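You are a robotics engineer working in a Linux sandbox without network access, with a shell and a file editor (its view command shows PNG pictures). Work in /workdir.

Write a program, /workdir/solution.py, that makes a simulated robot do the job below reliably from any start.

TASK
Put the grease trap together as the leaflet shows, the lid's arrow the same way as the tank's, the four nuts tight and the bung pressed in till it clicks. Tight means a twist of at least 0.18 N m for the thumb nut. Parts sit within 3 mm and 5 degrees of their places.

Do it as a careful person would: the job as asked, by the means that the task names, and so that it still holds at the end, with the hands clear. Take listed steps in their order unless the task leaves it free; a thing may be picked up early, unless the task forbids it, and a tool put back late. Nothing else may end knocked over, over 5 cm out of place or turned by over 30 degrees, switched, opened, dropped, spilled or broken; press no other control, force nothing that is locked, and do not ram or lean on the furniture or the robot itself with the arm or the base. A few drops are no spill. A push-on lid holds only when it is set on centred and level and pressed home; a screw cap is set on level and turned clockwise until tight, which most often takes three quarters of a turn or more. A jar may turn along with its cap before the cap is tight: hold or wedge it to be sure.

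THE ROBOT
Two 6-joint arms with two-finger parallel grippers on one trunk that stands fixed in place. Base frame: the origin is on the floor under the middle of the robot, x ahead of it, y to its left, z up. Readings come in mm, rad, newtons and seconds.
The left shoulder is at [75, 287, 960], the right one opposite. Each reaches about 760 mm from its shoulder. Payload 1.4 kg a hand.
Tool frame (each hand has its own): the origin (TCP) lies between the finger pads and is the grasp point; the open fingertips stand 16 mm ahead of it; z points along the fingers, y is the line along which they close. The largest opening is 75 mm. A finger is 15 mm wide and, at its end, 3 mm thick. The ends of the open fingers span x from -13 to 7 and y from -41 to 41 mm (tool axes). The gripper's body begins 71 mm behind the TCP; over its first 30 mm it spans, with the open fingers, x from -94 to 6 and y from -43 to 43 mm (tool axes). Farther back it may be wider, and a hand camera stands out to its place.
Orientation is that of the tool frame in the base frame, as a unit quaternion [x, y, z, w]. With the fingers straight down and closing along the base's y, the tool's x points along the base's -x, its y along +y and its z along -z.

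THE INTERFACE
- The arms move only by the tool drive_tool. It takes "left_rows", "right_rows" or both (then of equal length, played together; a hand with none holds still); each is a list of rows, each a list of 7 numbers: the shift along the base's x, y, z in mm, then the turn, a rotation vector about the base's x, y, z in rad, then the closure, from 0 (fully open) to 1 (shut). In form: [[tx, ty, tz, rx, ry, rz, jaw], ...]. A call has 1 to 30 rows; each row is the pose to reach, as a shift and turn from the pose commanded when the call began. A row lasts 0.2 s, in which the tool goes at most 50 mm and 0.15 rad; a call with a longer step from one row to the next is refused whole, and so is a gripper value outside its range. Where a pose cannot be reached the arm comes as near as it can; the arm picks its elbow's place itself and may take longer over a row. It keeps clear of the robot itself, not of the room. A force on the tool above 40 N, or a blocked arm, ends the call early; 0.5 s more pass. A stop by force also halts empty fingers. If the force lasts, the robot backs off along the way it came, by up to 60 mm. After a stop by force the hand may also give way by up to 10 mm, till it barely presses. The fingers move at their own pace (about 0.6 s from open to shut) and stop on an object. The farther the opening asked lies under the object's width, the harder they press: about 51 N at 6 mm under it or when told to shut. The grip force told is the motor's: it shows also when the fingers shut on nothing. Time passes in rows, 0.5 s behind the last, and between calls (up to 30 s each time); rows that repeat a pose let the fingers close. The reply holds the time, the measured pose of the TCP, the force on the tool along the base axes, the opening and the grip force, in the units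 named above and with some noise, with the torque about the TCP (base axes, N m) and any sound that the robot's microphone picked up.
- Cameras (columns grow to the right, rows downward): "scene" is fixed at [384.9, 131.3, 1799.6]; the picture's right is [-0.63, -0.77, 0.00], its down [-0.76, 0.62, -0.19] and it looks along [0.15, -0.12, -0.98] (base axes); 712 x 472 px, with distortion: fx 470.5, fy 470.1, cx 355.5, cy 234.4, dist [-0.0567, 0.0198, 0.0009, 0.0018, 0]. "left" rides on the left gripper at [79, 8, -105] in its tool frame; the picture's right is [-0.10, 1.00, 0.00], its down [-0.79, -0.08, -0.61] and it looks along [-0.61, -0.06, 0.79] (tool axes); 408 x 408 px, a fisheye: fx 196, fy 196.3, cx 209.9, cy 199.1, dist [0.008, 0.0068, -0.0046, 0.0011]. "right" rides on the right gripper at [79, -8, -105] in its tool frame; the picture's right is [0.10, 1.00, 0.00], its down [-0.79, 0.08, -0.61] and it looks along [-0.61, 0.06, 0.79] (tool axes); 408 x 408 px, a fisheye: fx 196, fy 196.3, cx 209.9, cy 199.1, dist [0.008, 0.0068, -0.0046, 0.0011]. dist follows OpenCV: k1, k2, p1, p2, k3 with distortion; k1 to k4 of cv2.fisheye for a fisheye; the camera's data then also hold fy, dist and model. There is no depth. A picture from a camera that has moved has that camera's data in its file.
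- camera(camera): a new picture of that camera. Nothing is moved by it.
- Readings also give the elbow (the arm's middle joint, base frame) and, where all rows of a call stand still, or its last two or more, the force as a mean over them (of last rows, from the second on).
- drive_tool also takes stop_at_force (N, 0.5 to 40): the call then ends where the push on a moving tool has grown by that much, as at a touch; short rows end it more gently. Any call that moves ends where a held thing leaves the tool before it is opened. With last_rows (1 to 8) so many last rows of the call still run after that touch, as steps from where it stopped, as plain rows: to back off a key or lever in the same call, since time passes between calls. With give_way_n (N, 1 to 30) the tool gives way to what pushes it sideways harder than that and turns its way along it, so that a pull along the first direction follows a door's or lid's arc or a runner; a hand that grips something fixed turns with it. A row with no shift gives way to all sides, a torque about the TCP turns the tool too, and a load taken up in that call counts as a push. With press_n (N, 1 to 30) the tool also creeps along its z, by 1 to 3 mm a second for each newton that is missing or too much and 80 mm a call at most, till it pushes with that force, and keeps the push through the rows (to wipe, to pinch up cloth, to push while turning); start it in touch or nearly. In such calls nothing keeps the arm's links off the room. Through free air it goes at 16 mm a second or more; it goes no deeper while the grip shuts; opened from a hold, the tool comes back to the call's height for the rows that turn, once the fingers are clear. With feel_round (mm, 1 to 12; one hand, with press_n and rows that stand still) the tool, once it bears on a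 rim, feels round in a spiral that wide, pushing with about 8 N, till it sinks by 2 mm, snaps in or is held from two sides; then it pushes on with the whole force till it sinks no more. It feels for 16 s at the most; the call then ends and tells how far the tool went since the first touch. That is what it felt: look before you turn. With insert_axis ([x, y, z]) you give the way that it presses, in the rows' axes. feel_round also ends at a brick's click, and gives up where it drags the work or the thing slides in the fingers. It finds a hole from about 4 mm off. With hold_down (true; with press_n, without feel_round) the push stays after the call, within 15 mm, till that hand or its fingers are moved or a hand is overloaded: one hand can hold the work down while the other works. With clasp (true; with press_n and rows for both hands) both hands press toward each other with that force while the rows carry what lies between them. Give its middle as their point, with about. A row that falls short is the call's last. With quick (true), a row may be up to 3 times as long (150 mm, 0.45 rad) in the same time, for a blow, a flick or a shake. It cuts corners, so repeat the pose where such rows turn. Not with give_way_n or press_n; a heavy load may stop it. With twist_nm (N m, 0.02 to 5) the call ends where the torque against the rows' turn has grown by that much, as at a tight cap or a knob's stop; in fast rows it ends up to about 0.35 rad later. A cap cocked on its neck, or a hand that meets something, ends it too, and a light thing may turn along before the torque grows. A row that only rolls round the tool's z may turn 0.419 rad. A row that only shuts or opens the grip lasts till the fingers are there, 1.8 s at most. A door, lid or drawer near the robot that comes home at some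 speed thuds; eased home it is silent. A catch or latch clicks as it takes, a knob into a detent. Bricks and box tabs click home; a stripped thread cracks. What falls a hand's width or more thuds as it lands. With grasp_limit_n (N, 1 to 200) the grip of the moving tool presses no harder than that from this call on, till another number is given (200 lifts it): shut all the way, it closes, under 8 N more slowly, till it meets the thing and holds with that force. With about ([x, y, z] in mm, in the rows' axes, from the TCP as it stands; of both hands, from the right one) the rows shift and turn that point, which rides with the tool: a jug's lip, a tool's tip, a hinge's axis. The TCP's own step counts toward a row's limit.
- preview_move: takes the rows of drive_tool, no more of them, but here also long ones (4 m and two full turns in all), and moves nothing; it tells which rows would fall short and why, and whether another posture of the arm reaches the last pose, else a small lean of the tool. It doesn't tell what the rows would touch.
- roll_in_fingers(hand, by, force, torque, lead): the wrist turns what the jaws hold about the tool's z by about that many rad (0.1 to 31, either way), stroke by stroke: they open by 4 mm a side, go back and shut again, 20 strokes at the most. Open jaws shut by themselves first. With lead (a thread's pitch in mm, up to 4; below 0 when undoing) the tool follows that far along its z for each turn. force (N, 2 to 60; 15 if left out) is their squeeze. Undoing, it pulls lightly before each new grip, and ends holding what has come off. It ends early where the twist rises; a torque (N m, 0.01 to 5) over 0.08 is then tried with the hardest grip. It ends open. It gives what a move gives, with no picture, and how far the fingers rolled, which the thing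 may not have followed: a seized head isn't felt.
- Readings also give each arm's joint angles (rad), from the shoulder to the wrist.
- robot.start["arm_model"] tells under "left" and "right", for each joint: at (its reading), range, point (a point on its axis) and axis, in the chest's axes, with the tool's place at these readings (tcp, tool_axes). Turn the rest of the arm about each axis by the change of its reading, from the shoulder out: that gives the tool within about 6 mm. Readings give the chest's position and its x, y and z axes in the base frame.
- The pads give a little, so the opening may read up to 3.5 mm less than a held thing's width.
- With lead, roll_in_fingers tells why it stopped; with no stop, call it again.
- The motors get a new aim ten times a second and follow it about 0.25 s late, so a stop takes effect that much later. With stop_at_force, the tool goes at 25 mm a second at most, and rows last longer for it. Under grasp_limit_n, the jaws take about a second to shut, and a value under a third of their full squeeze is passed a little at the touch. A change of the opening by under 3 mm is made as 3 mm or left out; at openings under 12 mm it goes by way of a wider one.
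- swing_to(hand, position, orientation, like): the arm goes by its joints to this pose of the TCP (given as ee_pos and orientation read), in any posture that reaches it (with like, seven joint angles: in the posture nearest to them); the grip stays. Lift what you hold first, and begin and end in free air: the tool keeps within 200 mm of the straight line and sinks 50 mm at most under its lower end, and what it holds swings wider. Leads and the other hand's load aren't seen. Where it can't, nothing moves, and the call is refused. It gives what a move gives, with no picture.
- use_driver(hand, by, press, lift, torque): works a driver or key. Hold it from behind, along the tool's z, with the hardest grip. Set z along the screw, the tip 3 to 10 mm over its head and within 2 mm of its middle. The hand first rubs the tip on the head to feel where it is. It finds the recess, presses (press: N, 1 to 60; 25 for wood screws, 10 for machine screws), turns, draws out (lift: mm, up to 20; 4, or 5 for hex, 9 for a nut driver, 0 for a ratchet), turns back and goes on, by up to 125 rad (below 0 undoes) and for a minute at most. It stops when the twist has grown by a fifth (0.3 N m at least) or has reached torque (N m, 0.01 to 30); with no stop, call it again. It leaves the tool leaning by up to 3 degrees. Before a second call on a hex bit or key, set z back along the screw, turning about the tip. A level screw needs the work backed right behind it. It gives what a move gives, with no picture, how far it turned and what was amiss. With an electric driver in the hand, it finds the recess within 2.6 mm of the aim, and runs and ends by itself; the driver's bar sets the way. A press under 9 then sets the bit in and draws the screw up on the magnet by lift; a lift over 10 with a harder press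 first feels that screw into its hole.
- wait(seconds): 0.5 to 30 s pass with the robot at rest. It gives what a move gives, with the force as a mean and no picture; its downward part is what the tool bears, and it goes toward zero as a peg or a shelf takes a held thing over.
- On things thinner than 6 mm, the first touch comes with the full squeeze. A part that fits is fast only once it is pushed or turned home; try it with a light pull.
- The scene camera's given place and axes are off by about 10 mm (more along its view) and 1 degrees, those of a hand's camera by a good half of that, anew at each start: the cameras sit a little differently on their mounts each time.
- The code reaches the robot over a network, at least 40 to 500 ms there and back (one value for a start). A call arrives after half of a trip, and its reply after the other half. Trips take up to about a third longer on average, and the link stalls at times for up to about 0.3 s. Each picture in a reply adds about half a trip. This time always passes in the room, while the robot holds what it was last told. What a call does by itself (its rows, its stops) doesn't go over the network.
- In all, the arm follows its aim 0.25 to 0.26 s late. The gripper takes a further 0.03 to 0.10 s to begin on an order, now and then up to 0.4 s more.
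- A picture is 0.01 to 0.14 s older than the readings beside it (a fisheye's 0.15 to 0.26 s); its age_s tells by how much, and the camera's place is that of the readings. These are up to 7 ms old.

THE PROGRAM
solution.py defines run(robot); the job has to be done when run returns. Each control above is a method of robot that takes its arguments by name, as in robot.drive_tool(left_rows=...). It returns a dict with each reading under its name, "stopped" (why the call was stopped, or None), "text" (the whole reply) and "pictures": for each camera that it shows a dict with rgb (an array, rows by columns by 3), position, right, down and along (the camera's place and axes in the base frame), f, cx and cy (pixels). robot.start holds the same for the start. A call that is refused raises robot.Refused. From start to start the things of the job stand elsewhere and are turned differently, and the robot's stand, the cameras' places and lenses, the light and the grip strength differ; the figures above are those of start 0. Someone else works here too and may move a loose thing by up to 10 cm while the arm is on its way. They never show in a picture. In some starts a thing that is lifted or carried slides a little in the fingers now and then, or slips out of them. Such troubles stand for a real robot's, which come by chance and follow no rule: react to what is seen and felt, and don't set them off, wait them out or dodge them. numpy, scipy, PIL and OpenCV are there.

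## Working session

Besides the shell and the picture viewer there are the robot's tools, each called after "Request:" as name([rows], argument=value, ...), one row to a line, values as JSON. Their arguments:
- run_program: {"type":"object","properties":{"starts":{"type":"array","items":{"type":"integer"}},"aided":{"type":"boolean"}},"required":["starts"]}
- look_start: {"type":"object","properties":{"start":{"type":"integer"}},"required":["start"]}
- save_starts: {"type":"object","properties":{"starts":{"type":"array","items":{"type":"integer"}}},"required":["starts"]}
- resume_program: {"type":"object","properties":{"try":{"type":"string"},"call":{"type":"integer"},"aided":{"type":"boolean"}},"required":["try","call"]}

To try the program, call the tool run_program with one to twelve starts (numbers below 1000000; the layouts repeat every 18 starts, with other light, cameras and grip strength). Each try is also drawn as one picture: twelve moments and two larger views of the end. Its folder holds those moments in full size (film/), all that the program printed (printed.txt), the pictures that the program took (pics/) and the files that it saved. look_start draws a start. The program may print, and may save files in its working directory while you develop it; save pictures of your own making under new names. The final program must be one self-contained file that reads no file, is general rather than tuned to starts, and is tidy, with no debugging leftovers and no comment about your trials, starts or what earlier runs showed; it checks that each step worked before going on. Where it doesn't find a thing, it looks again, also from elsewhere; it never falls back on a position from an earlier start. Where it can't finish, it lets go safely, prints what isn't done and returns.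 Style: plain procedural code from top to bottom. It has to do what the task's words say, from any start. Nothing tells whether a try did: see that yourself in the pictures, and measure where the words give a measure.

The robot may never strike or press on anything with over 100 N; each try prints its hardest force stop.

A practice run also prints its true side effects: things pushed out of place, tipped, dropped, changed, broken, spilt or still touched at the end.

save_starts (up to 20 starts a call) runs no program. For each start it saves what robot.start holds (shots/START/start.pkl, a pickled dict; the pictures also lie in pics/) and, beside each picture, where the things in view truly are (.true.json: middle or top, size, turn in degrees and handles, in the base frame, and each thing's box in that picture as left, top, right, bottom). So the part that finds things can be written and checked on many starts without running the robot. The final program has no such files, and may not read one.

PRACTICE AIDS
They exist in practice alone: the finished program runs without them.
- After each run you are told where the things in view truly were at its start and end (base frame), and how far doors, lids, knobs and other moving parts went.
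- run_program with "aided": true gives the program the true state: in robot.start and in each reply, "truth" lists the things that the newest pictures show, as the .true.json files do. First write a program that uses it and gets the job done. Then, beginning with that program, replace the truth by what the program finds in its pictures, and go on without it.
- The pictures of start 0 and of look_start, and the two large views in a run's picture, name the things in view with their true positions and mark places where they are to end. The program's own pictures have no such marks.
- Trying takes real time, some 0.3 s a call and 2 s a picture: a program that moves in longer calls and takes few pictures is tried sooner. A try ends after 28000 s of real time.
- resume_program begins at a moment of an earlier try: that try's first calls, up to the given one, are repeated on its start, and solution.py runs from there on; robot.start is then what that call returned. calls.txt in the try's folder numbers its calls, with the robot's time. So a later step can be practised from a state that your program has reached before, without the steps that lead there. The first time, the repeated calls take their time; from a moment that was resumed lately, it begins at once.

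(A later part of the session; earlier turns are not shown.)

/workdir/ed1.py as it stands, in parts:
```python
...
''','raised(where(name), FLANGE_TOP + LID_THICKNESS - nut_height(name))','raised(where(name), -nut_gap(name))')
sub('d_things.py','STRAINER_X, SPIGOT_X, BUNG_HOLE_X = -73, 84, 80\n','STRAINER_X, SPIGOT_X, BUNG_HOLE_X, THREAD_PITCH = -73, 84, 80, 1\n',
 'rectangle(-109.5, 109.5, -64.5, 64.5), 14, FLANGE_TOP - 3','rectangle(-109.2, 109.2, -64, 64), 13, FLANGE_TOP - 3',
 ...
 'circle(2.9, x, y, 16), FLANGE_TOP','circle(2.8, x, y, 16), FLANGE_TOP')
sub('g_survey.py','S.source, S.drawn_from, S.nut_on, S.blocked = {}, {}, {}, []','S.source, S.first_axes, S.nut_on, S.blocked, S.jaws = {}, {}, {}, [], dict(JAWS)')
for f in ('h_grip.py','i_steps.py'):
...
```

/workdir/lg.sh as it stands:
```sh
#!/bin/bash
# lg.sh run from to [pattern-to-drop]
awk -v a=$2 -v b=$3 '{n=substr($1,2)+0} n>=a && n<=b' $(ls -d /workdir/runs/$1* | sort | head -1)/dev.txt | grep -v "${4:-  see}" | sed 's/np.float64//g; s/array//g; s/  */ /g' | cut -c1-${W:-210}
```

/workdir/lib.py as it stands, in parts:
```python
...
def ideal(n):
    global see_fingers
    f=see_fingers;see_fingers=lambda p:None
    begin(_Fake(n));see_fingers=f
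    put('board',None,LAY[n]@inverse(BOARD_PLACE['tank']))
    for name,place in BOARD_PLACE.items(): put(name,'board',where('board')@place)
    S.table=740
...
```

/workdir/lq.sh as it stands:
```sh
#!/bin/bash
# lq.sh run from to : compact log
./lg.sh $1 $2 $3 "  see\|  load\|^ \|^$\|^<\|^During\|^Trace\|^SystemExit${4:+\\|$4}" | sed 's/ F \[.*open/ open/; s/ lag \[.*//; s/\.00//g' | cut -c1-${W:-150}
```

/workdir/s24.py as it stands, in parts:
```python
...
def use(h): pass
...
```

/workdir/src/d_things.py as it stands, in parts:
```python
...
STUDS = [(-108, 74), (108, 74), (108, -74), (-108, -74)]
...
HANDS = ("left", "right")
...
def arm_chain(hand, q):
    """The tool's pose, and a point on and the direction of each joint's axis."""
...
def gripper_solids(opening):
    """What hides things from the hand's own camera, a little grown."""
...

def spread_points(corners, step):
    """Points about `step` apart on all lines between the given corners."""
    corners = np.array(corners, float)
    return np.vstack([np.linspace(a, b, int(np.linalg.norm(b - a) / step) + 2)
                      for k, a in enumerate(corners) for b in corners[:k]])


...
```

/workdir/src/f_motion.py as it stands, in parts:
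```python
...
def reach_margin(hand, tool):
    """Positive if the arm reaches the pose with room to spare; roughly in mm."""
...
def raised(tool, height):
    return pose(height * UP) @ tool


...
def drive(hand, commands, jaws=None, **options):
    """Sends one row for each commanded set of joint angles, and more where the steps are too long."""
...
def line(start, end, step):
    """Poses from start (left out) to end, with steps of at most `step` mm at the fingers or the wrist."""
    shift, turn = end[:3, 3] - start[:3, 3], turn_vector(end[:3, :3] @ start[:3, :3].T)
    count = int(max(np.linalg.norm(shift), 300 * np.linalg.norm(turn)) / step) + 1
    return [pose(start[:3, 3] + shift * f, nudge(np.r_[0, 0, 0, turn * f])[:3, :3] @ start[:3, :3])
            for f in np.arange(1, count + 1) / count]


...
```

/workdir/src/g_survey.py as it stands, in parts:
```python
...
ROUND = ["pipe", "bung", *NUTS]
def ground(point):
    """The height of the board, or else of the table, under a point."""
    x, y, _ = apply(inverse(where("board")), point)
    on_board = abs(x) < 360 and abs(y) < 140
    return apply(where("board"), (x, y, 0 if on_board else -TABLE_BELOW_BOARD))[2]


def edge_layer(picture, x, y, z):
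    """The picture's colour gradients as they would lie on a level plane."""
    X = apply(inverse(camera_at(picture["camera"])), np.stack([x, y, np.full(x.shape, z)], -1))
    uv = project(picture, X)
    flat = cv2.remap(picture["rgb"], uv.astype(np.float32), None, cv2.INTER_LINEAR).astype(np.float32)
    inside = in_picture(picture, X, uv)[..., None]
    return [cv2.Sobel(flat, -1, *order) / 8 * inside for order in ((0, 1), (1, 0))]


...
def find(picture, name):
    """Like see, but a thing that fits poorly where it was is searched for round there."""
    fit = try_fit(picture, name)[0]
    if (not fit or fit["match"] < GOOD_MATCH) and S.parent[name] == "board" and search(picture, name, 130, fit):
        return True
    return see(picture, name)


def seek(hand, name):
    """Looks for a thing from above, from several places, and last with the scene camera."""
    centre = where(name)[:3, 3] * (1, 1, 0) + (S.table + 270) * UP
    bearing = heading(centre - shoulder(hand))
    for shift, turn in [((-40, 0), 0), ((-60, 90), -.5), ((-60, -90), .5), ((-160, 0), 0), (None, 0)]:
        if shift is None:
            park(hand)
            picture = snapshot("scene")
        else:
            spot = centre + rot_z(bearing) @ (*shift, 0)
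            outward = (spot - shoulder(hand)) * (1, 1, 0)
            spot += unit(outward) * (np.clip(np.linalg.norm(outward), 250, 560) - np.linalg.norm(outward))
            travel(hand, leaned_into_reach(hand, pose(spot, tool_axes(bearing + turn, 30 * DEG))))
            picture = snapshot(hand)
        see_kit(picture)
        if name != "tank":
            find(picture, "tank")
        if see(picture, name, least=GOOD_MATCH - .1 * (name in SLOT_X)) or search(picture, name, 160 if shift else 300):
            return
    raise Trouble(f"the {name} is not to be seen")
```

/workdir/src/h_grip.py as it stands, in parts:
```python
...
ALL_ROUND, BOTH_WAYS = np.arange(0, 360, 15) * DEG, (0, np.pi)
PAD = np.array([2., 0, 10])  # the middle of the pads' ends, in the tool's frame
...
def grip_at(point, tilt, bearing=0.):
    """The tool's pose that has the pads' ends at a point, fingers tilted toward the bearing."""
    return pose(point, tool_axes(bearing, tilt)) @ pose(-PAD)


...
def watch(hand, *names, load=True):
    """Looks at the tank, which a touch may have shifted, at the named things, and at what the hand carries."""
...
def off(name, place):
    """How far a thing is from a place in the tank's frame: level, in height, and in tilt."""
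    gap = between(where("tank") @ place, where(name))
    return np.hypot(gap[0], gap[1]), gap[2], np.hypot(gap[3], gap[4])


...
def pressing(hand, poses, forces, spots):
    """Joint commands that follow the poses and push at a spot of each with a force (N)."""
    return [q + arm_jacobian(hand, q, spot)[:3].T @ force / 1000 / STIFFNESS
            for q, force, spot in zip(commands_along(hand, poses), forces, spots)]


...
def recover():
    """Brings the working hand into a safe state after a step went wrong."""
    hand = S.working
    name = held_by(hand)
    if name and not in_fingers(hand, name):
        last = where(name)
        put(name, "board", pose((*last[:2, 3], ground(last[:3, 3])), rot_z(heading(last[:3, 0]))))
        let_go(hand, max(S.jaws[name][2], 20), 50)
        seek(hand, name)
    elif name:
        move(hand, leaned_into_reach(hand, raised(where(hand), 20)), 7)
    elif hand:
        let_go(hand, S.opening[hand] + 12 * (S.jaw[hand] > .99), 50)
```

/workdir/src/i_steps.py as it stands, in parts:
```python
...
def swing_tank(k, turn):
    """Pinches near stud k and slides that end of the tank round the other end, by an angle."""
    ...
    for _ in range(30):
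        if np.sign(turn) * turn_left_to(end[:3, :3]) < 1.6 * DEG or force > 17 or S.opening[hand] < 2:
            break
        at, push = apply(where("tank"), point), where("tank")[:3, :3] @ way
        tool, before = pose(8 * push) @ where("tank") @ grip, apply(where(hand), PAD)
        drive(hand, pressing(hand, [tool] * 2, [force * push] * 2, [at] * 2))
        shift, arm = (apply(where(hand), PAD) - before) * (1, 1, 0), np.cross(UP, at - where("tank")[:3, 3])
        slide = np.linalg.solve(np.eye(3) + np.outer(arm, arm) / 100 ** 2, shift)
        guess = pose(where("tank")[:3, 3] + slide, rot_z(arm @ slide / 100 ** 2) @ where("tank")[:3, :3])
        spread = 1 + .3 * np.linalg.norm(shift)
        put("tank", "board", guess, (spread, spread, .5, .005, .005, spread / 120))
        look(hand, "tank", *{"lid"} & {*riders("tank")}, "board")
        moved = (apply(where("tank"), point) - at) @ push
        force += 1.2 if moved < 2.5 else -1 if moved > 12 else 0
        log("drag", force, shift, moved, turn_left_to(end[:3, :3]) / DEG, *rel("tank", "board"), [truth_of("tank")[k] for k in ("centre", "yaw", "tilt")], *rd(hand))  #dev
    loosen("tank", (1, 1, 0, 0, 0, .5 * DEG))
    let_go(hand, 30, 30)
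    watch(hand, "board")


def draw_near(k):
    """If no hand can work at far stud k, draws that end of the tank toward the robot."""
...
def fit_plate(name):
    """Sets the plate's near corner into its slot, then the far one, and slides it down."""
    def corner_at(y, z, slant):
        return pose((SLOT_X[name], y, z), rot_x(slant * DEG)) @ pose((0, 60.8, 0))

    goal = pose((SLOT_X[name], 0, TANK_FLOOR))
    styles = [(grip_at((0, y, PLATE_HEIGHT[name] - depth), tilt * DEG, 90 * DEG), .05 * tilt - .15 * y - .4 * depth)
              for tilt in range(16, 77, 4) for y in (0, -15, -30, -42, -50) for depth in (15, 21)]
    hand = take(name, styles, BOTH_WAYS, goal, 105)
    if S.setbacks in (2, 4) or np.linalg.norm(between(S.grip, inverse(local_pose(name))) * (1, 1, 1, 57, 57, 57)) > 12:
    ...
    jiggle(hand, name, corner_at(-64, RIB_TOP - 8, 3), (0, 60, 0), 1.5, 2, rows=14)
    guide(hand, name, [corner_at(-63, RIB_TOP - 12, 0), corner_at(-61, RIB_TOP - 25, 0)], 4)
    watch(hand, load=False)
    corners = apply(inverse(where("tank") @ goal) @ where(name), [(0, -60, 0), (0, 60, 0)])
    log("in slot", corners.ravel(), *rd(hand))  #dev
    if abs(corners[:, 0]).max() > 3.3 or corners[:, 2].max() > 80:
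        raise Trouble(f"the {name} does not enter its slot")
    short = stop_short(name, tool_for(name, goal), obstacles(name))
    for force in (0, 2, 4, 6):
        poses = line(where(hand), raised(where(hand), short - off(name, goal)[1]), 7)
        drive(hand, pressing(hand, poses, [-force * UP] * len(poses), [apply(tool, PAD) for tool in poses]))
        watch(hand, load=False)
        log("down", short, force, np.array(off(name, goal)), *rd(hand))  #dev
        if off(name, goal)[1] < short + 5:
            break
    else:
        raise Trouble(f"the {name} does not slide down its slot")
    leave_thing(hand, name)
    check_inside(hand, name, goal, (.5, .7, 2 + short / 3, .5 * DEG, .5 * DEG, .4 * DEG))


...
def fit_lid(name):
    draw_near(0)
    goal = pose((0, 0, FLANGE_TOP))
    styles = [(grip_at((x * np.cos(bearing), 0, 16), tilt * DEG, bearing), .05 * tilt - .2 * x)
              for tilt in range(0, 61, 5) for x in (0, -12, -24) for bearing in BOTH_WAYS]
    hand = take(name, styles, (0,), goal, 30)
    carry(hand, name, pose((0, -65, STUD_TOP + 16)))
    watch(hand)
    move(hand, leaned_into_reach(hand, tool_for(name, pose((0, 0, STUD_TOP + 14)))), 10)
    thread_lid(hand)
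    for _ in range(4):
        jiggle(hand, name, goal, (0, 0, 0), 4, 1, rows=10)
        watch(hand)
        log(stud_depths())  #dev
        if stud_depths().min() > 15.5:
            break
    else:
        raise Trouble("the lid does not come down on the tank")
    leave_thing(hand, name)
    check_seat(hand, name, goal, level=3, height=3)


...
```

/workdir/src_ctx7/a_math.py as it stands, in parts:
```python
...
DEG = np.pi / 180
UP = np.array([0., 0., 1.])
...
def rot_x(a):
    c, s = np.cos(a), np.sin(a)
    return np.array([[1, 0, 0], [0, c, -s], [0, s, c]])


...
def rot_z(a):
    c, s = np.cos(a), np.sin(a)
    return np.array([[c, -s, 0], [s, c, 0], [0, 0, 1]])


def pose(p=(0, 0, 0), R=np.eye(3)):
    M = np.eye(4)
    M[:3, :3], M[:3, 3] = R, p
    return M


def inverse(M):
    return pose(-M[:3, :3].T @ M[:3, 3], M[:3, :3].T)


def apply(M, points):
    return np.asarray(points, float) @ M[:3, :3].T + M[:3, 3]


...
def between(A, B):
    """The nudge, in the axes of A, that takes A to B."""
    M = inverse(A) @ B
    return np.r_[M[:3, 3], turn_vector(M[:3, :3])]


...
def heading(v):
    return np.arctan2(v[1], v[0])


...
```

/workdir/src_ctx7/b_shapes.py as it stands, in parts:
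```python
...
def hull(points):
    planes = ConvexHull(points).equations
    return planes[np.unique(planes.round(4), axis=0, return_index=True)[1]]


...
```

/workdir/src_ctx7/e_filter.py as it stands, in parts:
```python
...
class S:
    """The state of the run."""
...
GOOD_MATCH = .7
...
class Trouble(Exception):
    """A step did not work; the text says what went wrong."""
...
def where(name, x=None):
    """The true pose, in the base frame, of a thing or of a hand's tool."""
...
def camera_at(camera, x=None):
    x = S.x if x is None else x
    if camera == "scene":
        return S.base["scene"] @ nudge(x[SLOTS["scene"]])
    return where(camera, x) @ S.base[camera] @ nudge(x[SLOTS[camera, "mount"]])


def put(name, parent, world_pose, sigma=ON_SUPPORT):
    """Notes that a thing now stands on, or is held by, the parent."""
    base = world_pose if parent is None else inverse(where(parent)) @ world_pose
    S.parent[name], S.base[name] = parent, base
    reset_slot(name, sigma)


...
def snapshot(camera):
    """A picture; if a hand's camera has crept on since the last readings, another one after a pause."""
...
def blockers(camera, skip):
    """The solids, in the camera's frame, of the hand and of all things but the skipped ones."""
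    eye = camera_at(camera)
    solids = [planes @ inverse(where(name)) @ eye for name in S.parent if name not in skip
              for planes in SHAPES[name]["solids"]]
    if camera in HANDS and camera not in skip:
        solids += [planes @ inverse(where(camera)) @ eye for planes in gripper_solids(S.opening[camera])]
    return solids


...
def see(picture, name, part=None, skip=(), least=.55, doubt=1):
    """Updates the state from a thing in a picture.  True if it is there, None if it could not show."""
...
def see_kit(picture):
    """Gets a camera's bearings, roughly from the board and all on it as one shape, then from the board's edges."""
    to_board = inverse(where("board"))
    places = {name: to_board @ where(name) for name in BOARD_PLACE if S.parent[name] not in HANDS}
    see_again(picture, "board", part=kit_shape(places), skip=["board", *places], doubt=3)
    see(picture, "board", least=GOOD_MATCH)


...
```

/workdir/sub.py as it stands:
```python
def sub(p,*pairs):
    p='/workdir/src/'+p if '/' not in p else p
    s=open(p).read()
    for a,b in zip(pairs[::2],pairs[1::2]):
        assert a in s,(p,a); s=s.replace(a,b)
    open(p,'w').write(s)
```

```bash
cd /workdir && ./lg.sh 036_start0 250 256 "^ " | cut -c1-170; cat show.py | head -20; python3 show.py 036_start0 250 252 254 256
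```

```text
[250] see left board False 72 0.67 [0. 0. 0. 0. 0. 0.]
[250] see left board True 69 0.68 [ 1.1 1. 0.5 0.1 -0.1 0.1]
[250] see left board None [0. 0. 0. 0. 0. 0.]
[250] see left lid True 231 0.84 [-0.7 -0.2 0.2 -0.1 0. 0.1]
[250] load lid (224 0.84 67.2 [-0.1 -0.1 0. 0. -0. 0. ]) (228 0.84 67.2 [-0.1 -0.1 0. 0. -0. -0.1])
[250] truth lid [-254.9 35.3 35. ] yaw 76.00 tilt 0 | belief [-259.1 35.6 35.4] yaw 76.8 tilt 0.3
[250] == took lid t=344 real=241
[252] crept 1.72
[254] see left board None [0. 0. 0. 0. 0. 0.]
[254] see left board None [0. 0. 0. 0. 0. 0.]
[254] see left tank None [0. 0. 0. 0. 0. 0.]
[256] see left board None [0. 0. 0. 0. 0. 0.]
[256] see left board None [0. 0. 0. 0. 0. 0.]
[256] see left tank None [0. 0. 0. 0. 0. 0.]
"""show.py run n1 n2 ... [crop=x,y,w,h] [s=2] [raw=1]"""
from lib import *
import sys
L=logof(sys.argv[1]);ns=[int(a) for a in sys.argv[2:] if '=' not in a];o=dict(a.split('=') for a in sys.argv[2:] if '=' in a)
crop=eval(o['crop']) if 'crop' in o else None;s=int(o.get('s',1 if crop is None else 3));ims=[];lab=[]
for p in L['pics']:
    if p['n'] in ns or not ns:
        pic=restore(p);ims.append(draw(pic,[] if 'raw' in o else [(f['uv'],f['matches']) for f in p['fits'] if 'uv' in f],s,crop=crop));lab.append(p['n'])
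sheet(ims,int(o.get('cols',min(len(ims),max(1,1700//ims[0].shape[1])))),labels=lab)
```

View /workdir/v/a.png

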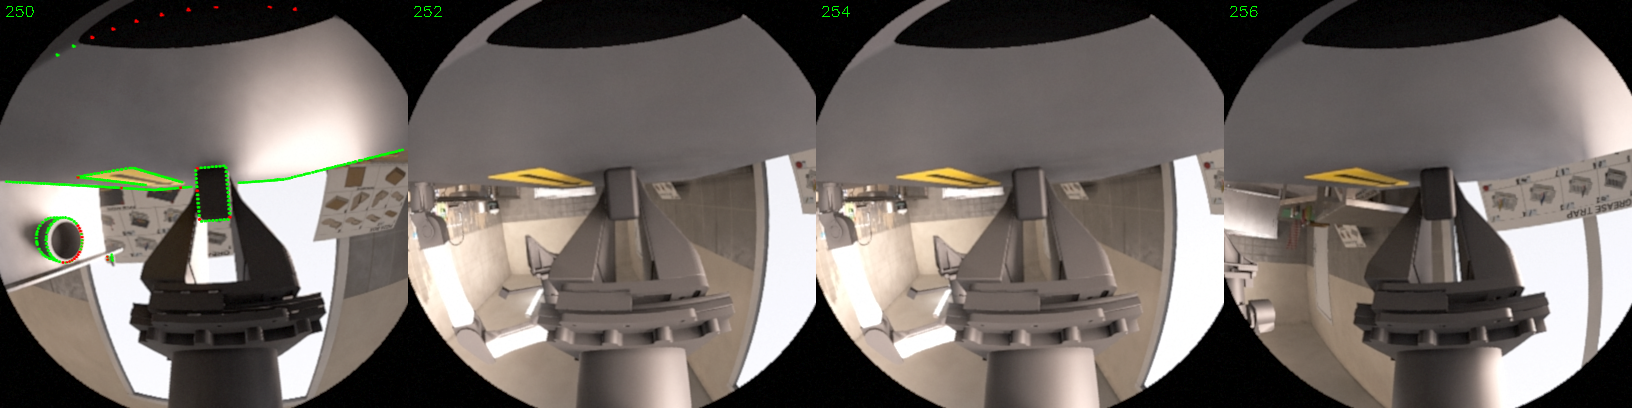

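```bash
cd /workdir && grep -h "plan lid" runs/03[456]*/dev.txt | cut -c1-170; ./lq.sh 036_start14 50 166 | grep -v crept | head -90
```

```text
[296] plan lid 13.37 left lean 0.0 [ 0.  0. 16.] 55.00 take reach/room 163 8.50 short 0 leave reach/room [40, 32] 10.70
[282] plan lid 17.87 left lean 0.0 [ 0.  0. 16.] 0.00 take reach/room 175 10.10 short 0 leave reach/room [57, 34] 13.30
[270] plan lid 12.73 left lean 0.0 [ 0.  0. 16.] 55.00 take reach/room 165 5.40 short 0 leave reach/room [36, 28] 9.80
[232] plan lid 12.45 left lean 0.0 [ 0.  0. 16.] 55.00 take reach/room 154 5.50 short 0 leave reach/room [36, 28] 9.80
[50] truth screen [-35.6 -4.3 127. ] yaw 0 tilt 4 | belief [-34.5 -0.5 126.8] yaw -0.3 tilt 7.8
[52] truth screen [-36.2 -3.5 127. ] yaw 0 tilt 4 | belief [-34.8 -0.1 126.8] yaw -0.5 tilt 7.7
[58] truth screen [-34. 1.9 106. ] yaw 2 tilt 2 | belief [-33.3 5.5 105.8] yaw 1.5 tilt 3.5
[58] in slot [ 5.2 -52.3 85.1 1.9 67.5 90.6] open 2.40 grip 53.80
[58] TROUBLE screen the screen does not enter its slot
[58] == trouble screen t=85 real=62
[62] truth screen [-36.4 -4.9 149. ] yaw 0 tilt 4 | belief [-35.7 -1.5 149.5] yaw 0.1 tilt 7.7
[64] truth screen [-38.6 -5.3 124. ] yaw 0 tilt 4 | belief [-38.1 -2. 124. ] yaw -0.1 tilt 7.6
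[66] SLID
[66] truth screen [-36.4 -4.9 126. ] yaw 0 tilt 4 | belief [-35.5 -1.4 127.4] yaw 0.2 tilt 6.5
[71] truth screen [-37. -4.1 127. ] yaw 0 tilt 5 | belief [-35.8 -0.9 128.1] yaw 0.0 tilt 6.8
[76] truth screen [-34.8 -3.7 128. ] yaw 0 tilt 5 | belief [-34.1 -0.7 129. ] yaw -0.0 tilt 7.1
[86] truth screen [-35.8 -0.7 89. ] yaw 1 tilt 1 | belief [-35.5 3.2 89.5] yaw 0.9 tilt 1.3
[86] in slot [ 1.1 -56. 70.5 -0.9 63.9 72.5] open 2.40 grip 54.50
[88] truth screen [-35.8 -0.7 44. ] yaw 1 tilt 1 | belief [-35.3 2.2 44. ] yaw 0.7 tilt 1.1
[88] down 26 0 [ 2.9 26.1 0. ] open 2.40 grip 53.80
[94] truth screen [-35.8 -0.7 18. ] yaw 0 tilt 0 | belief [-35.1 -0.1 19.1] yaw -0.2 tilt 0.2
[94] left True [0.1 1.1 0.2]
[94] == done screen t=131 real=91
[94] plan baffle 11.49 left lean -2.5 [-3.4 0. 76.9] 44 take reach/room 15 4.90 short 0 leave reach/room [167, 121] 14.60
[98] truth baffle [189.1 24.8 0. ] yaw 0 tilt 0 | belief [190.2 25.4 -0.2] yaw -0.0 tilt 0.1
[100] closing in [ 1.4 -0.3 -1.3 -0. 0.1 -0.1] open 26.40 grip 0.10
[102] closing in [-0.1 0.6 -0.1 -0.1 0. -0.8] open 26.40 grip 0.10
[102] closed in [-0.1 0.6 -0.1 -0.1 0. -0.8]
[102] == round baffle t=147 real=102
[103] shut open 1.90 grip 53.60
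[104] lifted 0 24.98 [ 1.7 -1.7 -0.1 0.4 -0.2 0.2] open 1.90 grip 54
[106] truth baffle [192.2 20.8 40. ] yaw 0 tilt 4 | belief [193.5 22.7 40.5] yaw 0.0 tilt 4.1
[106] == took baffle t=152 real=106
[109] truth baffle [ 10. -5. 148.] yaw 0 tilt 8 | belief [ 11.4 -1.4 149.5] yaw -0.2 tilt 8.3
[111] truth baffle [ 9.4 -4.2 127. ] yaw 0 tilt 7 | belief [ 10.2 -1.1 128.5] yaw -0.1 tilt 8.0
[117] truth baffle [ 9.2 -0.6 85. ] yaw 1 tilt 0 | belief [10.2 2.1 85.9] yaw 0.2 tilt 0.8
[117] in slot [ 0.8 -57.3 67.2 0.3 62.7 68.7] open 1.90 grip 53.80
[119] truth baffle [ 9.2 -0.6 18. ] yaw 1 tilt 0 | belief [10.5 2.2 18.7] yaw 0.1 tilt 0.8
[119] down 0 0 [2.9 0.7 0. ] open 1.90 grip 54
[123] truth baffle [ 9.8 -1.4 18. ] yaw 1 tilt 0 | belief [10.3 -0.1 18.3] yaw 0.0 tilt 0.2
[123] left True [0.2 0.3 0.2]
[123] == done baffle t=184 real=125
[123] plan weir -28.55 left lean -2.5 [ -2.5 -30. 56.9] 60 take reach/room 9 2 short 30 leave reach/room [116, 116] -0.80
[129] TROUBLE weir the weir was not where it was thought to be
[129] == trouble weir t=199 real=137
[131] plan weir -25.78 left lean -2.5 [ -2.5 -30. 56.9] 56 take reach/room 4 3.20 short 30 leave reach/room [129, 129] -0.90
[138] truth weir [239.9 25.5 0. ] yaw 0 tilt 0 | belief [240.5 24.2 -0.2] yaw -0.1 tilt 0.6
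[140] closing in [-3.6 -3.6 -1.3 0.5 -0.2 -0.6] open 25.90 grip 0.20
[143] closing in [ 0.8 0.9 0.5 -0.3 0.1 0.3] open 25.90 grip 0.10
[143] closed in [ 0.8 0.9 0.5 -0.3 0.1 0.3]
[143] == round weir t=222 real=151
[144] shut open 1.90 grip 54.20
[145] lifted 0 24.87 [ 0.2 -0.4 1.9 -0.1 -0.1 -0.2] open 1.90 grip 53.80
[147] truth weir [238.1 22.9 39. ] yaw 1 tilt 2 | belief [239.7 22.3 39.2] yaw 0.2 tilt 2.3
[147] == took weir t=228 real=154
[150] SLID
[150] truth weir [ 55.6 -0.7 150. ] yaw 1 tilt 8 | belief [ 55.9 -0.7 151.3] yaw 0.3 tilt 5.9
[152] truth weir [ 54.4 0.9 127. ] yaw 1 tilt 10 | belief [ 54.9 -0.2 128.3] yaw 0.4 tilt 8.2
[158] truth weir [54.2 -0.5 83. ] yaw 1 tilt 2 | belief [54.4 -0.5 83.7] yaw 0.1 tilt 0.2
[158] in slot [ -0.5 -60.4 65.5 -0.8 59.6 65.8] open 1.90 grip 54.20
[160] truth weir [55. 0.1 61. ] yaw 1 tilt 3 | belief [55. -0.3 61.1] yaw 0.1 tilt 0.5
[160] down 32 0 [ 0.2 43.1 0. ] open 1.90 grip 54.20
[162] truth weir [55. 0.1 60. ] yaw 1 tilt 3 | belief [55.2 -0.1 60.7] yaw 0.0 tilt 1.1
[162] down 32 2 [ 0.7 42.7 0. ] open 1.90 grip 54.30
[164] truth weir [55. 0.1 59. ] yaw 0 tilt 3 | belief [55.1 0.2 60.1] yaw 0.1 tilt 1.7
[164] down 32 4 [ 1.3 42.2 0. ] open 1.90 grip 54.20
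[166] truth weir [55. 0.1 58. ] yaw 0 tilt 3 | belief [54.9 0.5 59.4] yaw 0.2 tilt 2.2
[166] down 32 6 [ 1.9 41.5 0. ] open 1.90 grip 54.10
[166] TROUBLE weir the weir does not slide down its slot
[166] == trouble weir t=257 real=176
[166] EXC Traceback (most recent call last):
[166] end real=176
```

```bash
cd /workdir && ./lg.sh 036_start14 123 138 "^ " | cut -c1-150 | head -40; cat s24.py | head -30; python3 show.py 036_start14 125 127 129 133 s=1
```

```text
[123] see left tank True 431 0.86 [-1. 0.1 0.1 -0. 0.1 0. ]
[123] see left baffle True 34 0.92 [ 0.1 -0.2 0.3 0. 0.2 0. ]
[123] truth baffle [ 9.8 -1.4 18. ] yaw 1.00 tilt 0 | belief [10.3 -0.1 18.3] yaw 0.0 tilt 0.2
[123] left True [0.2 0.3 0.2]
[123] == done baffle t=184 real=125
[123] plan weir -28.55 left lean -2.5 [ -2.5 -30. 56.9] 60.00 take reach/room 9 2.00 short 30 leave reach/room [116, 116] -0.80
[125] see left board True 373 0.76 [ 0.4 0.1 -0.3 0. -0.1 -0. ]
[125] see left board None [0. 0. 0. 0. 0. 0.]
[125] see left tank True 57 0.83 [ 0. 0. 0.1 0. -0. 0.1]
[125] see left weir True 40 0.81 [ 0.4 -0.1 -0.1 -0.1 -0.3 -0.4]
[127] see left board True 222 0.84 [-0.2 -0.1 0.2 -0. 0. -0. ]
[127] see left board None [0. 0. 0. 0. 0. 0.]
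[127] see left tank True 17 0.85 [-0.1 -0.1 -0. 0. 0. -0. ]
[127] see left weir None [0. 0. 0. 0. 0. 0.]
[129] see left board True 341 0.85 [-0.2 -1.1 0.4 -0.1 0. 0. ]
[129] see left board True 77 0.90 [ 0.2 0. -0.2 0. -0. 0. ]
[129] see left tank True 81 0.87 [ 0. 0.2 0.1 0. -0. 0. ]
[129] see left weir True 46 0.91 [ 0.1 -0.5 -0.2 -0. 0.1 -0.1]
[129] TROUBLE weir the weir was not where it was thought to be
[129] == trouble weir t=199 real=137
[131] plan weir -25.78 left lean -2.5 [ -2.5 -30. 56.9] 56.00 take reach/room 4 3.20 short 30 leave reach/room [129, 129] -0.90
[133] crept 2.84
[135] see left board True 492 0.76 [ 0.6 0.2 -0.4 0. -0.1 0. ]
[135] see left board True 66 0.81 [-0.1 -0. 0. -0. 0. -0. ]
[135] see left tank True 95 0.84 [ 0.2 0.5 -0.3 0. -0. 0. ]
[135] see left weir True 44 0.78 [ 0.3 0. -0. -0. -0.2 0. ]
[137] see left board True 334 0.76 [-0.1 -0.1 -0.3 -0. -0. 0. ]
[137] see left board None [0. 0. 0. 0. 0. 0.]
[137] see left tank True 27 0.84 [ 0. -0. 0. -0. -0. -0.]
[137] see left weir True 21 0.86 [-0.5 -0. -0.3 -0. -0.2 0. ]
[138] truth weir [239.9 25.5 0. ] yaw 0.00 tilt 0 | belief [240.5 24.2 -0.2] yaw -0.1 tilt 0.6
exec(open("lib.py").read())
import time,sys
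exec(open('src/h_grip.py').read());exec(open('src/i_steps.py').read())
def checkpoint(*a): pass
np.set_printoptions(precision=0,suppress=True,linewidth=200)
class Stop(Exception): pass
_log=log;LAST=[None]
def log(*a):
    if a[0]=='plan': LAST[0]=a
    elif a[0]!='far': _log('   ',*a)
def close_in(hand,name,grip,opening,hover):
    a=LAST[0];T=stand(name)@grip;K=inverse(where('tank'))@T
    print('  %-8s %5.1f %-5s tilt %2.0f bearing %4.0f'%(name,a[2],hand,a[6],wrap(heading(K[:3,0])+np.pi)/DEG),a[5],'take',a[8],a[9],'short',a[11],'leave',a[13],a[14]);S.last=hand,name;raise Stop
def drag_tank(k,goal):
    at=apply(where('tank'),(*STUDS[k],0));
    for _ in range(20):
        at=apply(where('tank'),(*STUDS[k],0));shift=(goal-at)*(1,1,0)*.3;arm=np.cross(UP,at-where('tank')[:3,3]);slide=np.linalg.solve(np.eye(3)+np.outer(arm,arm)/100**2,shift)
        put('tank','board',pose(where('tank')[:3,3]+slide,rot_z(arm@slide/100**2)@where('tank')[:3,:3]))
    M=inverse(where('board'))@where('tank');print('  tank',M[:2,3],round(heading(M[:3,0])/DEG))
def use(h): pass
what=sys.argv[2] if len(sys.argv)>2 else 'all'
for n in eval(sys.argv[1]):
    ideal(n);S.oriented=list(HANDS);S.setbacks=0;print('start',n);draw_near(0)
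    for f,a,goal in [(fit_plate,p,pose((SLOT_X[p],0,18))) for p in SLOT_X]+[(fit_strainer,'strainer',pose((STRAINER_X,0,18),rot_z(90*DEG))),(fit_pipe,'pipe',pose((84,0,18))),(fit_lid,'lid',pose((0,0,114)))]:
        try: f(a) if what=='all' or a in what else 0
        except Stop: pass
        put(a,'tank',where('tank')@goal)
    if what=='all' or 'nut' in what:
      for k in range(4):
        try: fit_nut(k)
```

View /workdir/v/a.png

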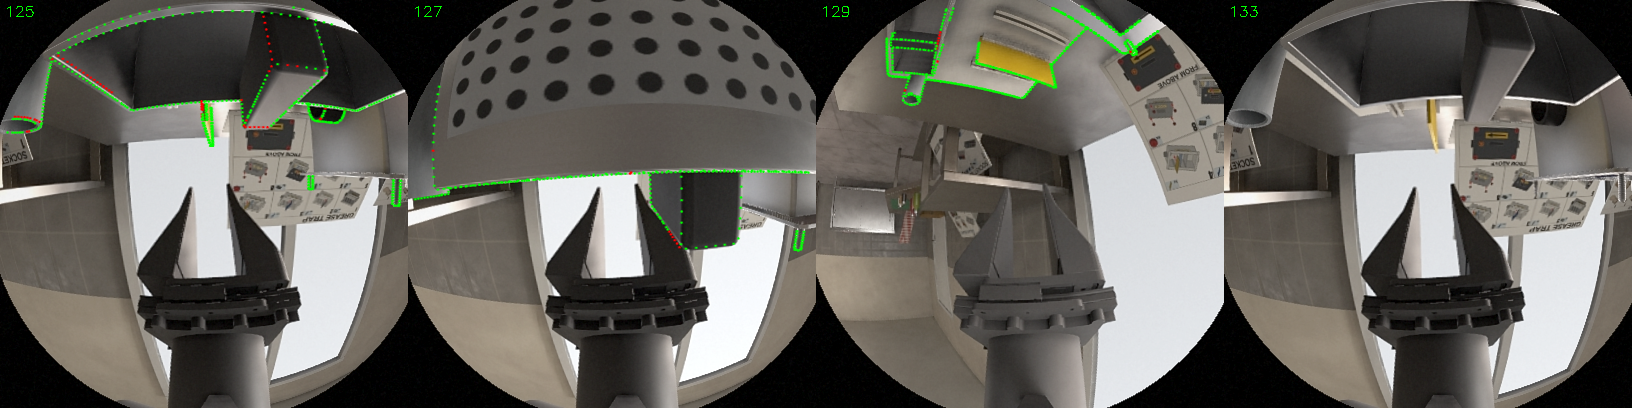

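```bash
cd /workdir && python3 - <<'EOF'
s=open('s24.py').read()
a=s.index('def drag_tank');b=s.index('def use(h)')
s=s[:a]+'''def swing_tank(k,turn):
    pivot=np.array([-.65*STUDS[k][0],0,0]);put('tank','board',where('tank')@pose(pivot,rot_z(turn))@pose(-pivot))
    M=inverse(where('board'))@where('tank');print('  tank',M[:2,3],round(heading(M[:3,0])/DEG))
'''+s[b:]
open('s24.py','w').write(s)
open('s31.py','w').write(s[:s.index('what=sys.argv')]+'''
for n in eval(sys.argv[1]):
    ideal(n);S.oriented=list(HANDS);S.setbacks=0;print('start',n);draw_near(0)
    for x in (0,-12,-24):
        row=[]
        for tilt in range(25,61,5):
            g=grip_at((x,0,16),tilt*DEG,0);T=where('tank')@pose((0,0,114))@g
            cam=apply(g,(79,8,-105))
            row.append('%d:%4.0f/%4.0f(%3.0f,%2.0f)'%(tilt,reach_margin('left',T),reach_margin('left',raised(T,30)),cam[0],cam[2]-6))
        print(x,*row)
''')
EOF
python3 s31.py 0,5,6,9,11,14; grep -h "drag\|far " runs/036_start0/dev.txt | cut -c1-150 | tail -6
```

```text
start 0
  tank [ 3. 22.] 16
0 25: -68/ -78(-118,82) 30: -51/ -61(-124,71) 35: -34/ -44(-129,60) 40: -17/ -26(-133,49) 45:   0/  -9(-136,37) 50:  17/   8(-138,25) 55:  33/  25(-138,13) 60:  49/  41(-138, 1)
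-12 25: -60/ -70(-130,82) 30: -43/ -53(-136,71) 35: -26/ -36(-141,60) 40:  -9/ -19(-145,49) 45:   8/  -2(-148,37) 50:  24/  15(-150,25) 55:  40/  32(-150,13) 60:  56/  48(-150, 1)
-24 25: -52/ -62(-142,82) 30: -35/ -45(-148,71) 35: -18/ -28(-153,60) 40:  -1/ -11(-157,49) 45:  15/   6(-160,37) 50:  32/  23(-162,25) 55:  47/  39(-162,13) 60:  63/  55(-162, 1)
start 5
  tank [ 1. 30.] 10
0 25: -55/ -65(-118,82) 30: -39/ -49(-124,71) 35: -24/ -34(-129,60) 40:  -9/ -18(-133,49) 45:   7/  -3(-136,37) 50:  22/  13(-138,25) 55:  37/  28(-138,13) 60:  51/  44(-138, 1)
-12 25: -48/ -58(-130,82) 30: -32/ -42(-136,71) 35: -17/ -27(-141,60) 40:  -2/ -12(-145,49) 45:  13/   4(-148,37) 50:  28/  19(-150,25) 55:  43/  34(-150,13) 60:  57/  49(-150, 1)
-24 25: -40/ -51(-142,82) 30: -25/ -36(-148,71) 35: -10/ -21(-153,60) 40:   4/  -6(-157,49) 45:  19/  10(-160,37) 50:  34/  25(-162,25) 55:  48/  40(-162,13) 60:  63/  55(-162, 1)
start 6
  tank [ 4. 18.] 20
0 25: -72/ -81(-118,82) 30: -54/ -64(-124,71) 35: -37/ -46(-129,60) 40: -20/ -29(-133,49) 45:  -3/ -12(-136,37) 50:  14/   5(-138,25) 55:  30/  22(-138,13) 60:  46/  39(-138, 1)
-12 25: -63/ -73(-130,82) 30: -46/ -56(-136,71) 35: -29/ -39(-141,60) 40: -12/ -21(-145,49) 45:   5/  -4(-148,37) 50:  22/  13(-150,25) 55:  38/  30(-150,13) 60:  53/  46(-150, 1)
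-24 25: -55/ -65(-142,82) 30: -38/ -48(-148,71) 35: -21/ -31(-153,60) 40:  -4/ -14(-157,49) 45:  13/   3(-160,37) 50:  29/  20(-162,25) 55:  45/  37(-162,13) 60:  60/  53(-162, 1)
start 9
  tank [ 2. 24.] 15
0 25: -63/ -73(-118,82) 30: -47/ -57(-124,71) 35: -30/ -40(-129,60) 40: -14/ -23(-133,49) 45:   2/  -7(-136,37) 50:  18/   9(-138,25) 55:  34/  26(-138,13) 60:  49/  42(-138, 1)
-12 25: -55/ -65(-130,82) 30: -39/ -49(-136,71) 35: -23/ -33(-141,60) 40:  -7/ -16(-145,49) 45:   9/  -0(-148,37) 50:  25/  16(-150,25) 55:  41/  32(-150,13) 60:  56/  48(-150, 1)
-24 25: -48/ -58(-142,82) 30: -32/ -42(-148,71) 35: -16/ -26(-153,60) 40:   0/  -9(-157,49) 45:  16/   7(-160,37) 50:  32/  23(-162,25) 55:  47/  39(-162,13) 60:  62/  54(-162, 1)
start 11
0 25:  37/  25(-118,82) 30:  51/  39(-124,71) 35:  66/  54(-129,60) 40:  80/  68(-133,49) 45:  94/  82(-136,37) 50: 108/  97(-138,25) 55: 122/ 111(-138,13) 60: 122/ 122(-138, 1)
-12 25:  44/  32(-130,82) 30:  58/  45(-136,71) 35:  71/  59(-141,60) 40:  85/  73(-145,49) 45:  99/  87(-148,37) 50: 112/ 101(-150,25) 55: 126/ 115(-150,13) 60: 118/ 118(-150, 1)
-24 25:  50/  38(-142,82) 30:  63/  51(-148,71) 35:  77/  65(-153,60) 40:  90/  78(-157,49) 45: 104/  92(-160,37) 50: 117/ 105(-162,25) 55: 130/ 119(-162,13) 60: 115/ 115(-162, 1)
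start 14
0 25: 104/  90(-118,82) 30: 117/ 103(-124,71) 35: 130/ 116(-129,60) 40: 143/ 129(-133,49) 45: 156/ 143(-136,37) 50: 144/ 144(-138,25) 55: 127/ 127(-138,13) 60: 111/ 111(-138, 1)
-12 25: 110/  96(-130,82) 30: 122/ 108(-136,71) 35: 135/ 121(-141,60) 40: 147/ 133(-145,49) 45: 158/ 146(-148,37) 50: 141/ 141(-150,25) 55: 124/ 124(-150,13) 60: 107/ 107(-150, 1)
-24 25: 115/ 101(-142,82) 30: 127/ 113(-148,71) 35: 139/ 125(-153,60) 40: 151/ 137(-157,49) 45: 155/ 149(-160,37) 50: 138/ 138(-162,25) 55: 121/ 121(-162,13) 60: 104/ 104(-162, 1)
[33] drag 10.10 [-7.5 -2.4  0. ] 8.20 2.29 [-1.9 24.5  2. ] tilt [ 0.3 -0.3] [[547.0, -76.0, 818.0], -82.0, 0] F [4.6 6.2 0.3] T [  0. -26.  -2.] open
[35] drag 9.10 [-12.1  -4.9  -0. ] 14.01 -1.74 [-2.9 18.   2.1] tilt [ 0.4 -0.3] [[541.0, -75.0, 818.0], -79.0, 0] F [11.1  0.8  1.6] T [ 29. -10.  -1
[38] far 0 585.37
[232] far 0 586.84
[265] far 0 585.56
[278] far 0 585.48
```

```bash
cd /workdir && grep -h "drag" runs/036_start0/dev.txt | sed 's/F \[.*//' | cut -c1-150; ./lq.sh 036_start0 163 232 | grep -v crept | cut -c1-120 | head -60
```

```text
[17] drag 7.70 [-0.9 -2.4  0. ] 0.68 12.08 [ 1.2 41.7  0.4] tilt [0.4 0.1] [[565.0, -80.0, 818.0], -93.0, 0] 
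[19] drag 7.70 [-8.2 -1.6 -0. ] 6.96 10.44 [ 0.1 37.7  0.5] tilt [0.1 0.1] [[561.0, -79.0, 818.0], -90.0, 0] 
[21] drag 8.90 [-0.6 -0.2  0. ] 1.20 9.99 [-0.1 37.9  0.6] tilt [ 0.  -0.2] [[560.0, -79.0, 818.0], -90.0, 0] 
[23] drag 8.90 [-3.6 -0.8  0. ] 4.33 8.77 [-0.8 36.7  0.7] tilt [ 0.  -0.6] [[559.0, -78.0, 818.0], -89.0, 0] 
[25] drag 8.90 [-9.3 -2.2 -0. ] 8.65 6.57 [-0.5 32.4  1.2] tilt [ 0.  -0.6] [[554.0, -77.0, 818.0], -87.0, 0] 
[27] drag 8.90 [-3.8 -1.1 -0. ] 4.00 5.55 [-0.3 30.3  1.5] tilt [ 0.1 -0.5] [[552.0, -77.0, 818.0], -85.0, 0] 
[29] drag 8.90 [-2.4 -1.   0. ] 2.77 4.81 [-0.2 29.   1.9] tilt [ 0.  -0.5] [[551.0, -76.0, 818.0], -85.0, 0] 
[31] drag 10.10 [-0.3 -0.1 -0. ] 0.47 4.67 [-0.6 28.5  2. ] tilt [ 0.1 -0.4] [[551.0, -76.0, 818.0], -85.0, 0] 
[33] drag 10.10 [-7.5 -2.4  0. ] 8.20 2.29 [-1.9 24.5  2. ] tilt [ 0.3 -0.3] [[547.0, -76.0, 818.0], -82.0, 0] 
[35] drag 9.10 [-12.1  -4.9  -0. ] 14.01 -1.74 [-2.9 18.   2.1] tilt [ 0.4 -0.3] [[541.0, -75.0, 818.0], -79.0, 0] 
[163] truth strainer [ 195.9 -145. 32. ] yaw 77 tilt 1 | belief [ 193.8 -145.6 33.1] yaw 166.6 tilt 0.5
[163] == took strainer t=244 real=181
[169] truth strainer [-72. -3.3 130. ] yaw 0 tilt 2 | belief [-72. -2.2 130.9] yaw 90.0 tilt 1.8
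[171] truth strainer [-71.2 -4.5 112. ] yaw 0 tilt 2 | belief [-71.3 -2.9 113.2] yaw 89.9 tilt 1.5
[176] truth strainer [-72.9 -3.1 118. ] yaw 0 tilt 1 | belief [-73.5 -1.6 119.3] yaw 90.0 tilt 1.0
[181] truth strainer [-74.9 -2.8 119. ] yaw 0 tilt 1 | belief [-75.5 -1.1 119.8] yaw 90.1 tilt 0.7
[186] truth strainer [-74.5 -0.8 122. ] yaw 1 tilt 1 | belief [-75.3 0.9 122.3] yaw 90.1 tilt 0.3
[189] truth strainer [-72.9 -3.1 69. ] yaw 1 tilt 1 | belief [-73.4 -1.2 70.2] yaw 90.2 tilt 0.5
[191] truth strainer [-72.9 -3.1 40. ] yaw 0 tilt 1 | belief [-72.9 -1.2 40.4] yaw 90.2 tilt 0.8
[194] truth strainer [-71.8 -2.3 39. ] yaw 0 tilt 1 | belief [-72.6 -0.1 39.7] yaw 90.2 tilt 0.5
[197] truth strainer [-73.3 -0. 44. ] yaw 0 tilt 0 | belief [-73.1 1.6 45.4] yaw 89.9 tilt 0.3
[197] 26 open 57.10 grip 50.80
[201] truth strainer [-72. 1.8 18. ] yaw -1 tilt 0 | belief [-72.2 1.4 20.2] yaw 89.2 tilt 0.0
[201] left True [1.6 2.2 0. ]
[201] == done strainer t=283 real=204
[201] plan pipe 3.68 right lean 0.0 [ 0. 0. 72.] 50 take reach/room 88 16 short 0 leave reach/room [92, 56] 2.80
[206] truth pipe [ 298.4 -168. 0. ] yaw -14 tilt 0 | belief [ 299.9 -166.9 0.6] yaw -13.5 tilt 0.1
[208] closing in [ 0.2 -0.3 1. -0.2 0.3 -0.2] open 44 grip 0.10
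[208] closed in [ 0.2 -0.3 1. -0.2 0.3 -0.2]
[208] == round pipe t=296 real=213
[209] shut open 26.40 grip 50.80
[210] lifted 0 27.49 [-1.7 1.1 -0.2 -0.2 -0.5 -0.1] open 26.40 grip 51.20
[212] truth pipe [ 297.2 -168.8 42. ] yaw -13 tilt 1 | belief [ 298. -169. 43.1] yaw 16.9 tilt 1.4
[212] == took pipe t=300 real=215
[215] SLID
[215] truth pipe [ 80.2 -1.3 141. ] yaw -30 tilt 1 | belief [ 79. -2. 142.4] yaw 0.3 tilt 2.4
[217] truth pipe [82.2 -1.7 61. ] yaw -30 tilt 2 | belief [81.6 -1.7 63. ] yaw 0.2 tilt 0.5
[219] truth pipe [81.6 0.4 41. ] yaw -30 tilt 2 | belief [81. -0.4 44. ] yaw 0.3 tilt 0.2
[222] truth pipe [84.5 -0.1 41. ] yaw -31 tilt 2 | belief [83.6 -0.3 43.5] yaw -0.3 tilt 0.1
[224] truth pipe [85.5 -0.3 41. ] yaw -31 tilt 2 | belief [84.1 -0.3 43.1] yaw -0.3 tilt 0.1
[226] truth pipe [83.4 -0.9 27. ] yaw -30 tilt 2 | belief [82.8 -1.6 29.2] yaw 0.3 tilt 0.6
[229] truth pipe [83.4 -0.9 18. ] yaw -30 tilt 2 | belief [83.1 -0.6 19.9] yaw 0.1 tilt 0.4
[232] truth pipe [84.5 -0.1 18. ] yaw -30 tilt 0 | belief [82.7 -1.1 19.7] yaw 0.2 tilt 0.6
[232] left True [1.4 1.7 0.6]
[232] == done pipe t=322 real=230
[232] far 0 586.84
[232] plan lid 12.45 left lean 0.0 [ 0. 0. 16.] 55 take reach/room 154 5.50 short 0 leave reach/room [36, 28] 9.80
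```

```bash
cd /workdir && cat > ed2.py <<'EOF'
from sub import sub
sub('i_steps.py','''    for force in (0, 2, 4, 6):
        poses = line(where(hand), raised(where(hand), short - off(name, goal)[1]), 7)
        drive(hand, pressing(hand, poses, [-force * UP] * len(poses), [apply(tool, PAD) for tool in poses]))
        watch(hand, load=False)
''','''    for force in (0, 2, 3, 4, 5):
        middle, drop = where(name) @ pose((0, 0, 25)), short - off(name, goal)[1]
        rocks = force * DEG * np.sin(np.arange(1, 17 if force else 9) * np.pi / 4)
        poses = [raised(middle @ pose(R=rot_x(rock)) @ inverse(middle) @ where(hand), drop * min(k / 8, 1))
                 for k, rock in enumerate(rocks, 1)]
        drive(hand, pressing(hand, poses, [-force * UP] * len(poses), [middle[:3, 3]] * len(poses)))
        watch(hand, load=False)
''','"""Sets the plate\'s near corner into its slot, then the far one, and slides it down."""','"""Sets the plate\'s near corner into its slot, then the far one, and slides it down, rocking it if it jams."""',
'''    styles = [(grip_at((x * np.cos(bearing), 0, 16), tilt * DEG, bearing), .05 * tilt - .2 * x)
              for tilt in range(0, 61, 5) for x in (0, -12, -24) for bearing in BOTH_WAYS]
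''','''    styles = [(grip_at((-.5 * tilt * np.cos(bearing), 0, 16), tilt * DEG, bearing), .15 * tilt)
              for tilt in range(0, 51, 5) for bearing in BOTH_WAYS]
''',
'''        guess = pose(where("tank")[:3, 3] + slide, rot_z(arm @ slide / 100 ** 2) @ where("tank")[:3, :3])
        spread = 1 + .3 * np.linalg.norm(shift)
        put("tank", "board", guess, (spread, spread, .5, .005, .005, spread / 120))
''','''        guess = on_ground(where("tank")[:3, 3] + slide, heading(where("tank")[:3, 0]) + arm @ slide / 100 ** 2)
        spread = 1 + .3 * np.linalg.norm(shift)
        put("tank", "board", guess, (spread, spread, .5, .005, .005, spread / 120))
''')
sub('g_survey.py','''def edge_layer(''','''def on_ground(point, turn):
    """The pose of a thing that stands upright on the board or the table under a point."""
    board = where("board")[:3, :3]
    return pose((*point[:2], ground(point)), board @ rot_z(turn - heading(board[:, 0])))


def edge_layer(''',
'''    if (not fit or fit["match"] < GOOD_MATCH) and S.parent''','''    if fit and fit["match"] < GOOD_MATCH and S.parent''')
sub('h_grip.py','''    picture = snapshot(hand)
    see_kit(picture)
    if name != "tank":
        see(picture, "tank", least=GOOD_MATCH)
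    before = where(name)
    if name == "tank" and S.parent["lid"] == "tank" and see(picture, "lid", least=GOOD_MATCH):
        see(picture, "tank")
    elif not find(picture, name):
        seek(hand, name)
        raise Trouble(f"the {name} was not where it was thought to be")
    if np.linalg.norm(between(before, where(name)) * (1, 1, 1, 0, 0, 60 * (name not in ROUND))) > 20:
        raise Trouble(f"the {name} has moved")
''','''    for camera in (hand, "scene"):
        picture = snapshot(camera)
        see_kit(picture)
        if name != "tank":
            see(picture, "tank", least=GOOD_MATCH)
        before = where(name)
        if name == "tank" and S.parent["lid"] == "tank" and see(picture, "lid", least=GOOD_MATCH):
            see(picture, "tank")
            return
        found = find(picture, name)
        if found is False:
            seek(hand, name)
            raise Trouble(f"the {name} was not where it was thought to be")
        if np.linalg.norm(between(before, where(name)) * (1, 1, 1, 0, 0, 60 * (name not in ROUND))) > 20:
            raise Trouble(f"the {name} has moved")
        if found:
            return
''','''        put(name, "board", pose((*last[:2, 3], ground(last[:3, 3])), rot_z(heading(last[:3, 0]))))''','''        put(name, "board", on_ground(last[:3, 3], heading(last[:3, 0])))''')
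sub('e_filter.py','''    if camera in HANDS and camera not in skip:
        solids += [planes @ inverse(where(camera)) @ eye for planes in gripper_solids(S.opening[camera])]
''','''    if camera == "scene":
        solids += [planes @ eye for hand in HANDS for planes in arm_solids(hand, S.q[hand])]
    elif camera not in skip:
        solids += [planes @ inverse(where(camera)) @ eye for planes in gripper_solids(S.opening[camera])]
''')
sub('d_things.py','''def spread_points(''','''def arm_solids(hand, q):
    """What an arm hides from the scene camera, well grown."""
    tool, points, _ = arm_chain(hand, q)
    spine = [*points[1:5], apply(tool, (-20, 0, -40)), apply(tool, (70, 0, -120))]
    cube = 55 * (2 * np.array(list(np.ndindex(2, 2, 2))) - 1)
    return [hull(np.vstack([a + cube, b + cube])) for a, b in zip(spine, spine[1:])]


def spread_points(''')
EOF
python3 ed2.py && python3 s24.py 0,6,11,14 lid && ls s*.py | tr '\n' ' ' && grep -l find_board s*.py
```

```text
start 0
  tank [ 3. 22.] 16
  lid        8.8 left  tilt 50 bearing   74 [-25.   0.  16.] take 156 8.0 short 0 leave [32, 23] 14.0
start 6
  tank [ 4. 18.] 20
  lid        9.1 left  tilt 50 bearing   70 [-25.   0.  16.] take 177 8.0 short 0 leave [30, 21] 14.0
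start 11
  lid       13.4 left  tilt 20 bearing   90 [-10.   0.  16.] take 140 8.5 short 0 leave [29, 17] 15.0
start 14
  lid       18.0 left  tilt  0 bearing   90 [ 0.  0. 16.] take 180 10.0 short 0 leave [39, 19] 14.0
s1.py s10.py s11.py s12.py s13.py s14.py s15.py s16.py s17.py s18.py s19.py s2.py s20.py s21.py s22.py s23.py s24.py s25.py s26.py s27.py s28.py s29.py s3.py s30.py s31.py s32.py s33.py s4.py s5.py s6.py s7.py s7b.py s8.py s9.py show.py show2.py solution.py sub.py s9.py
solution.py
```

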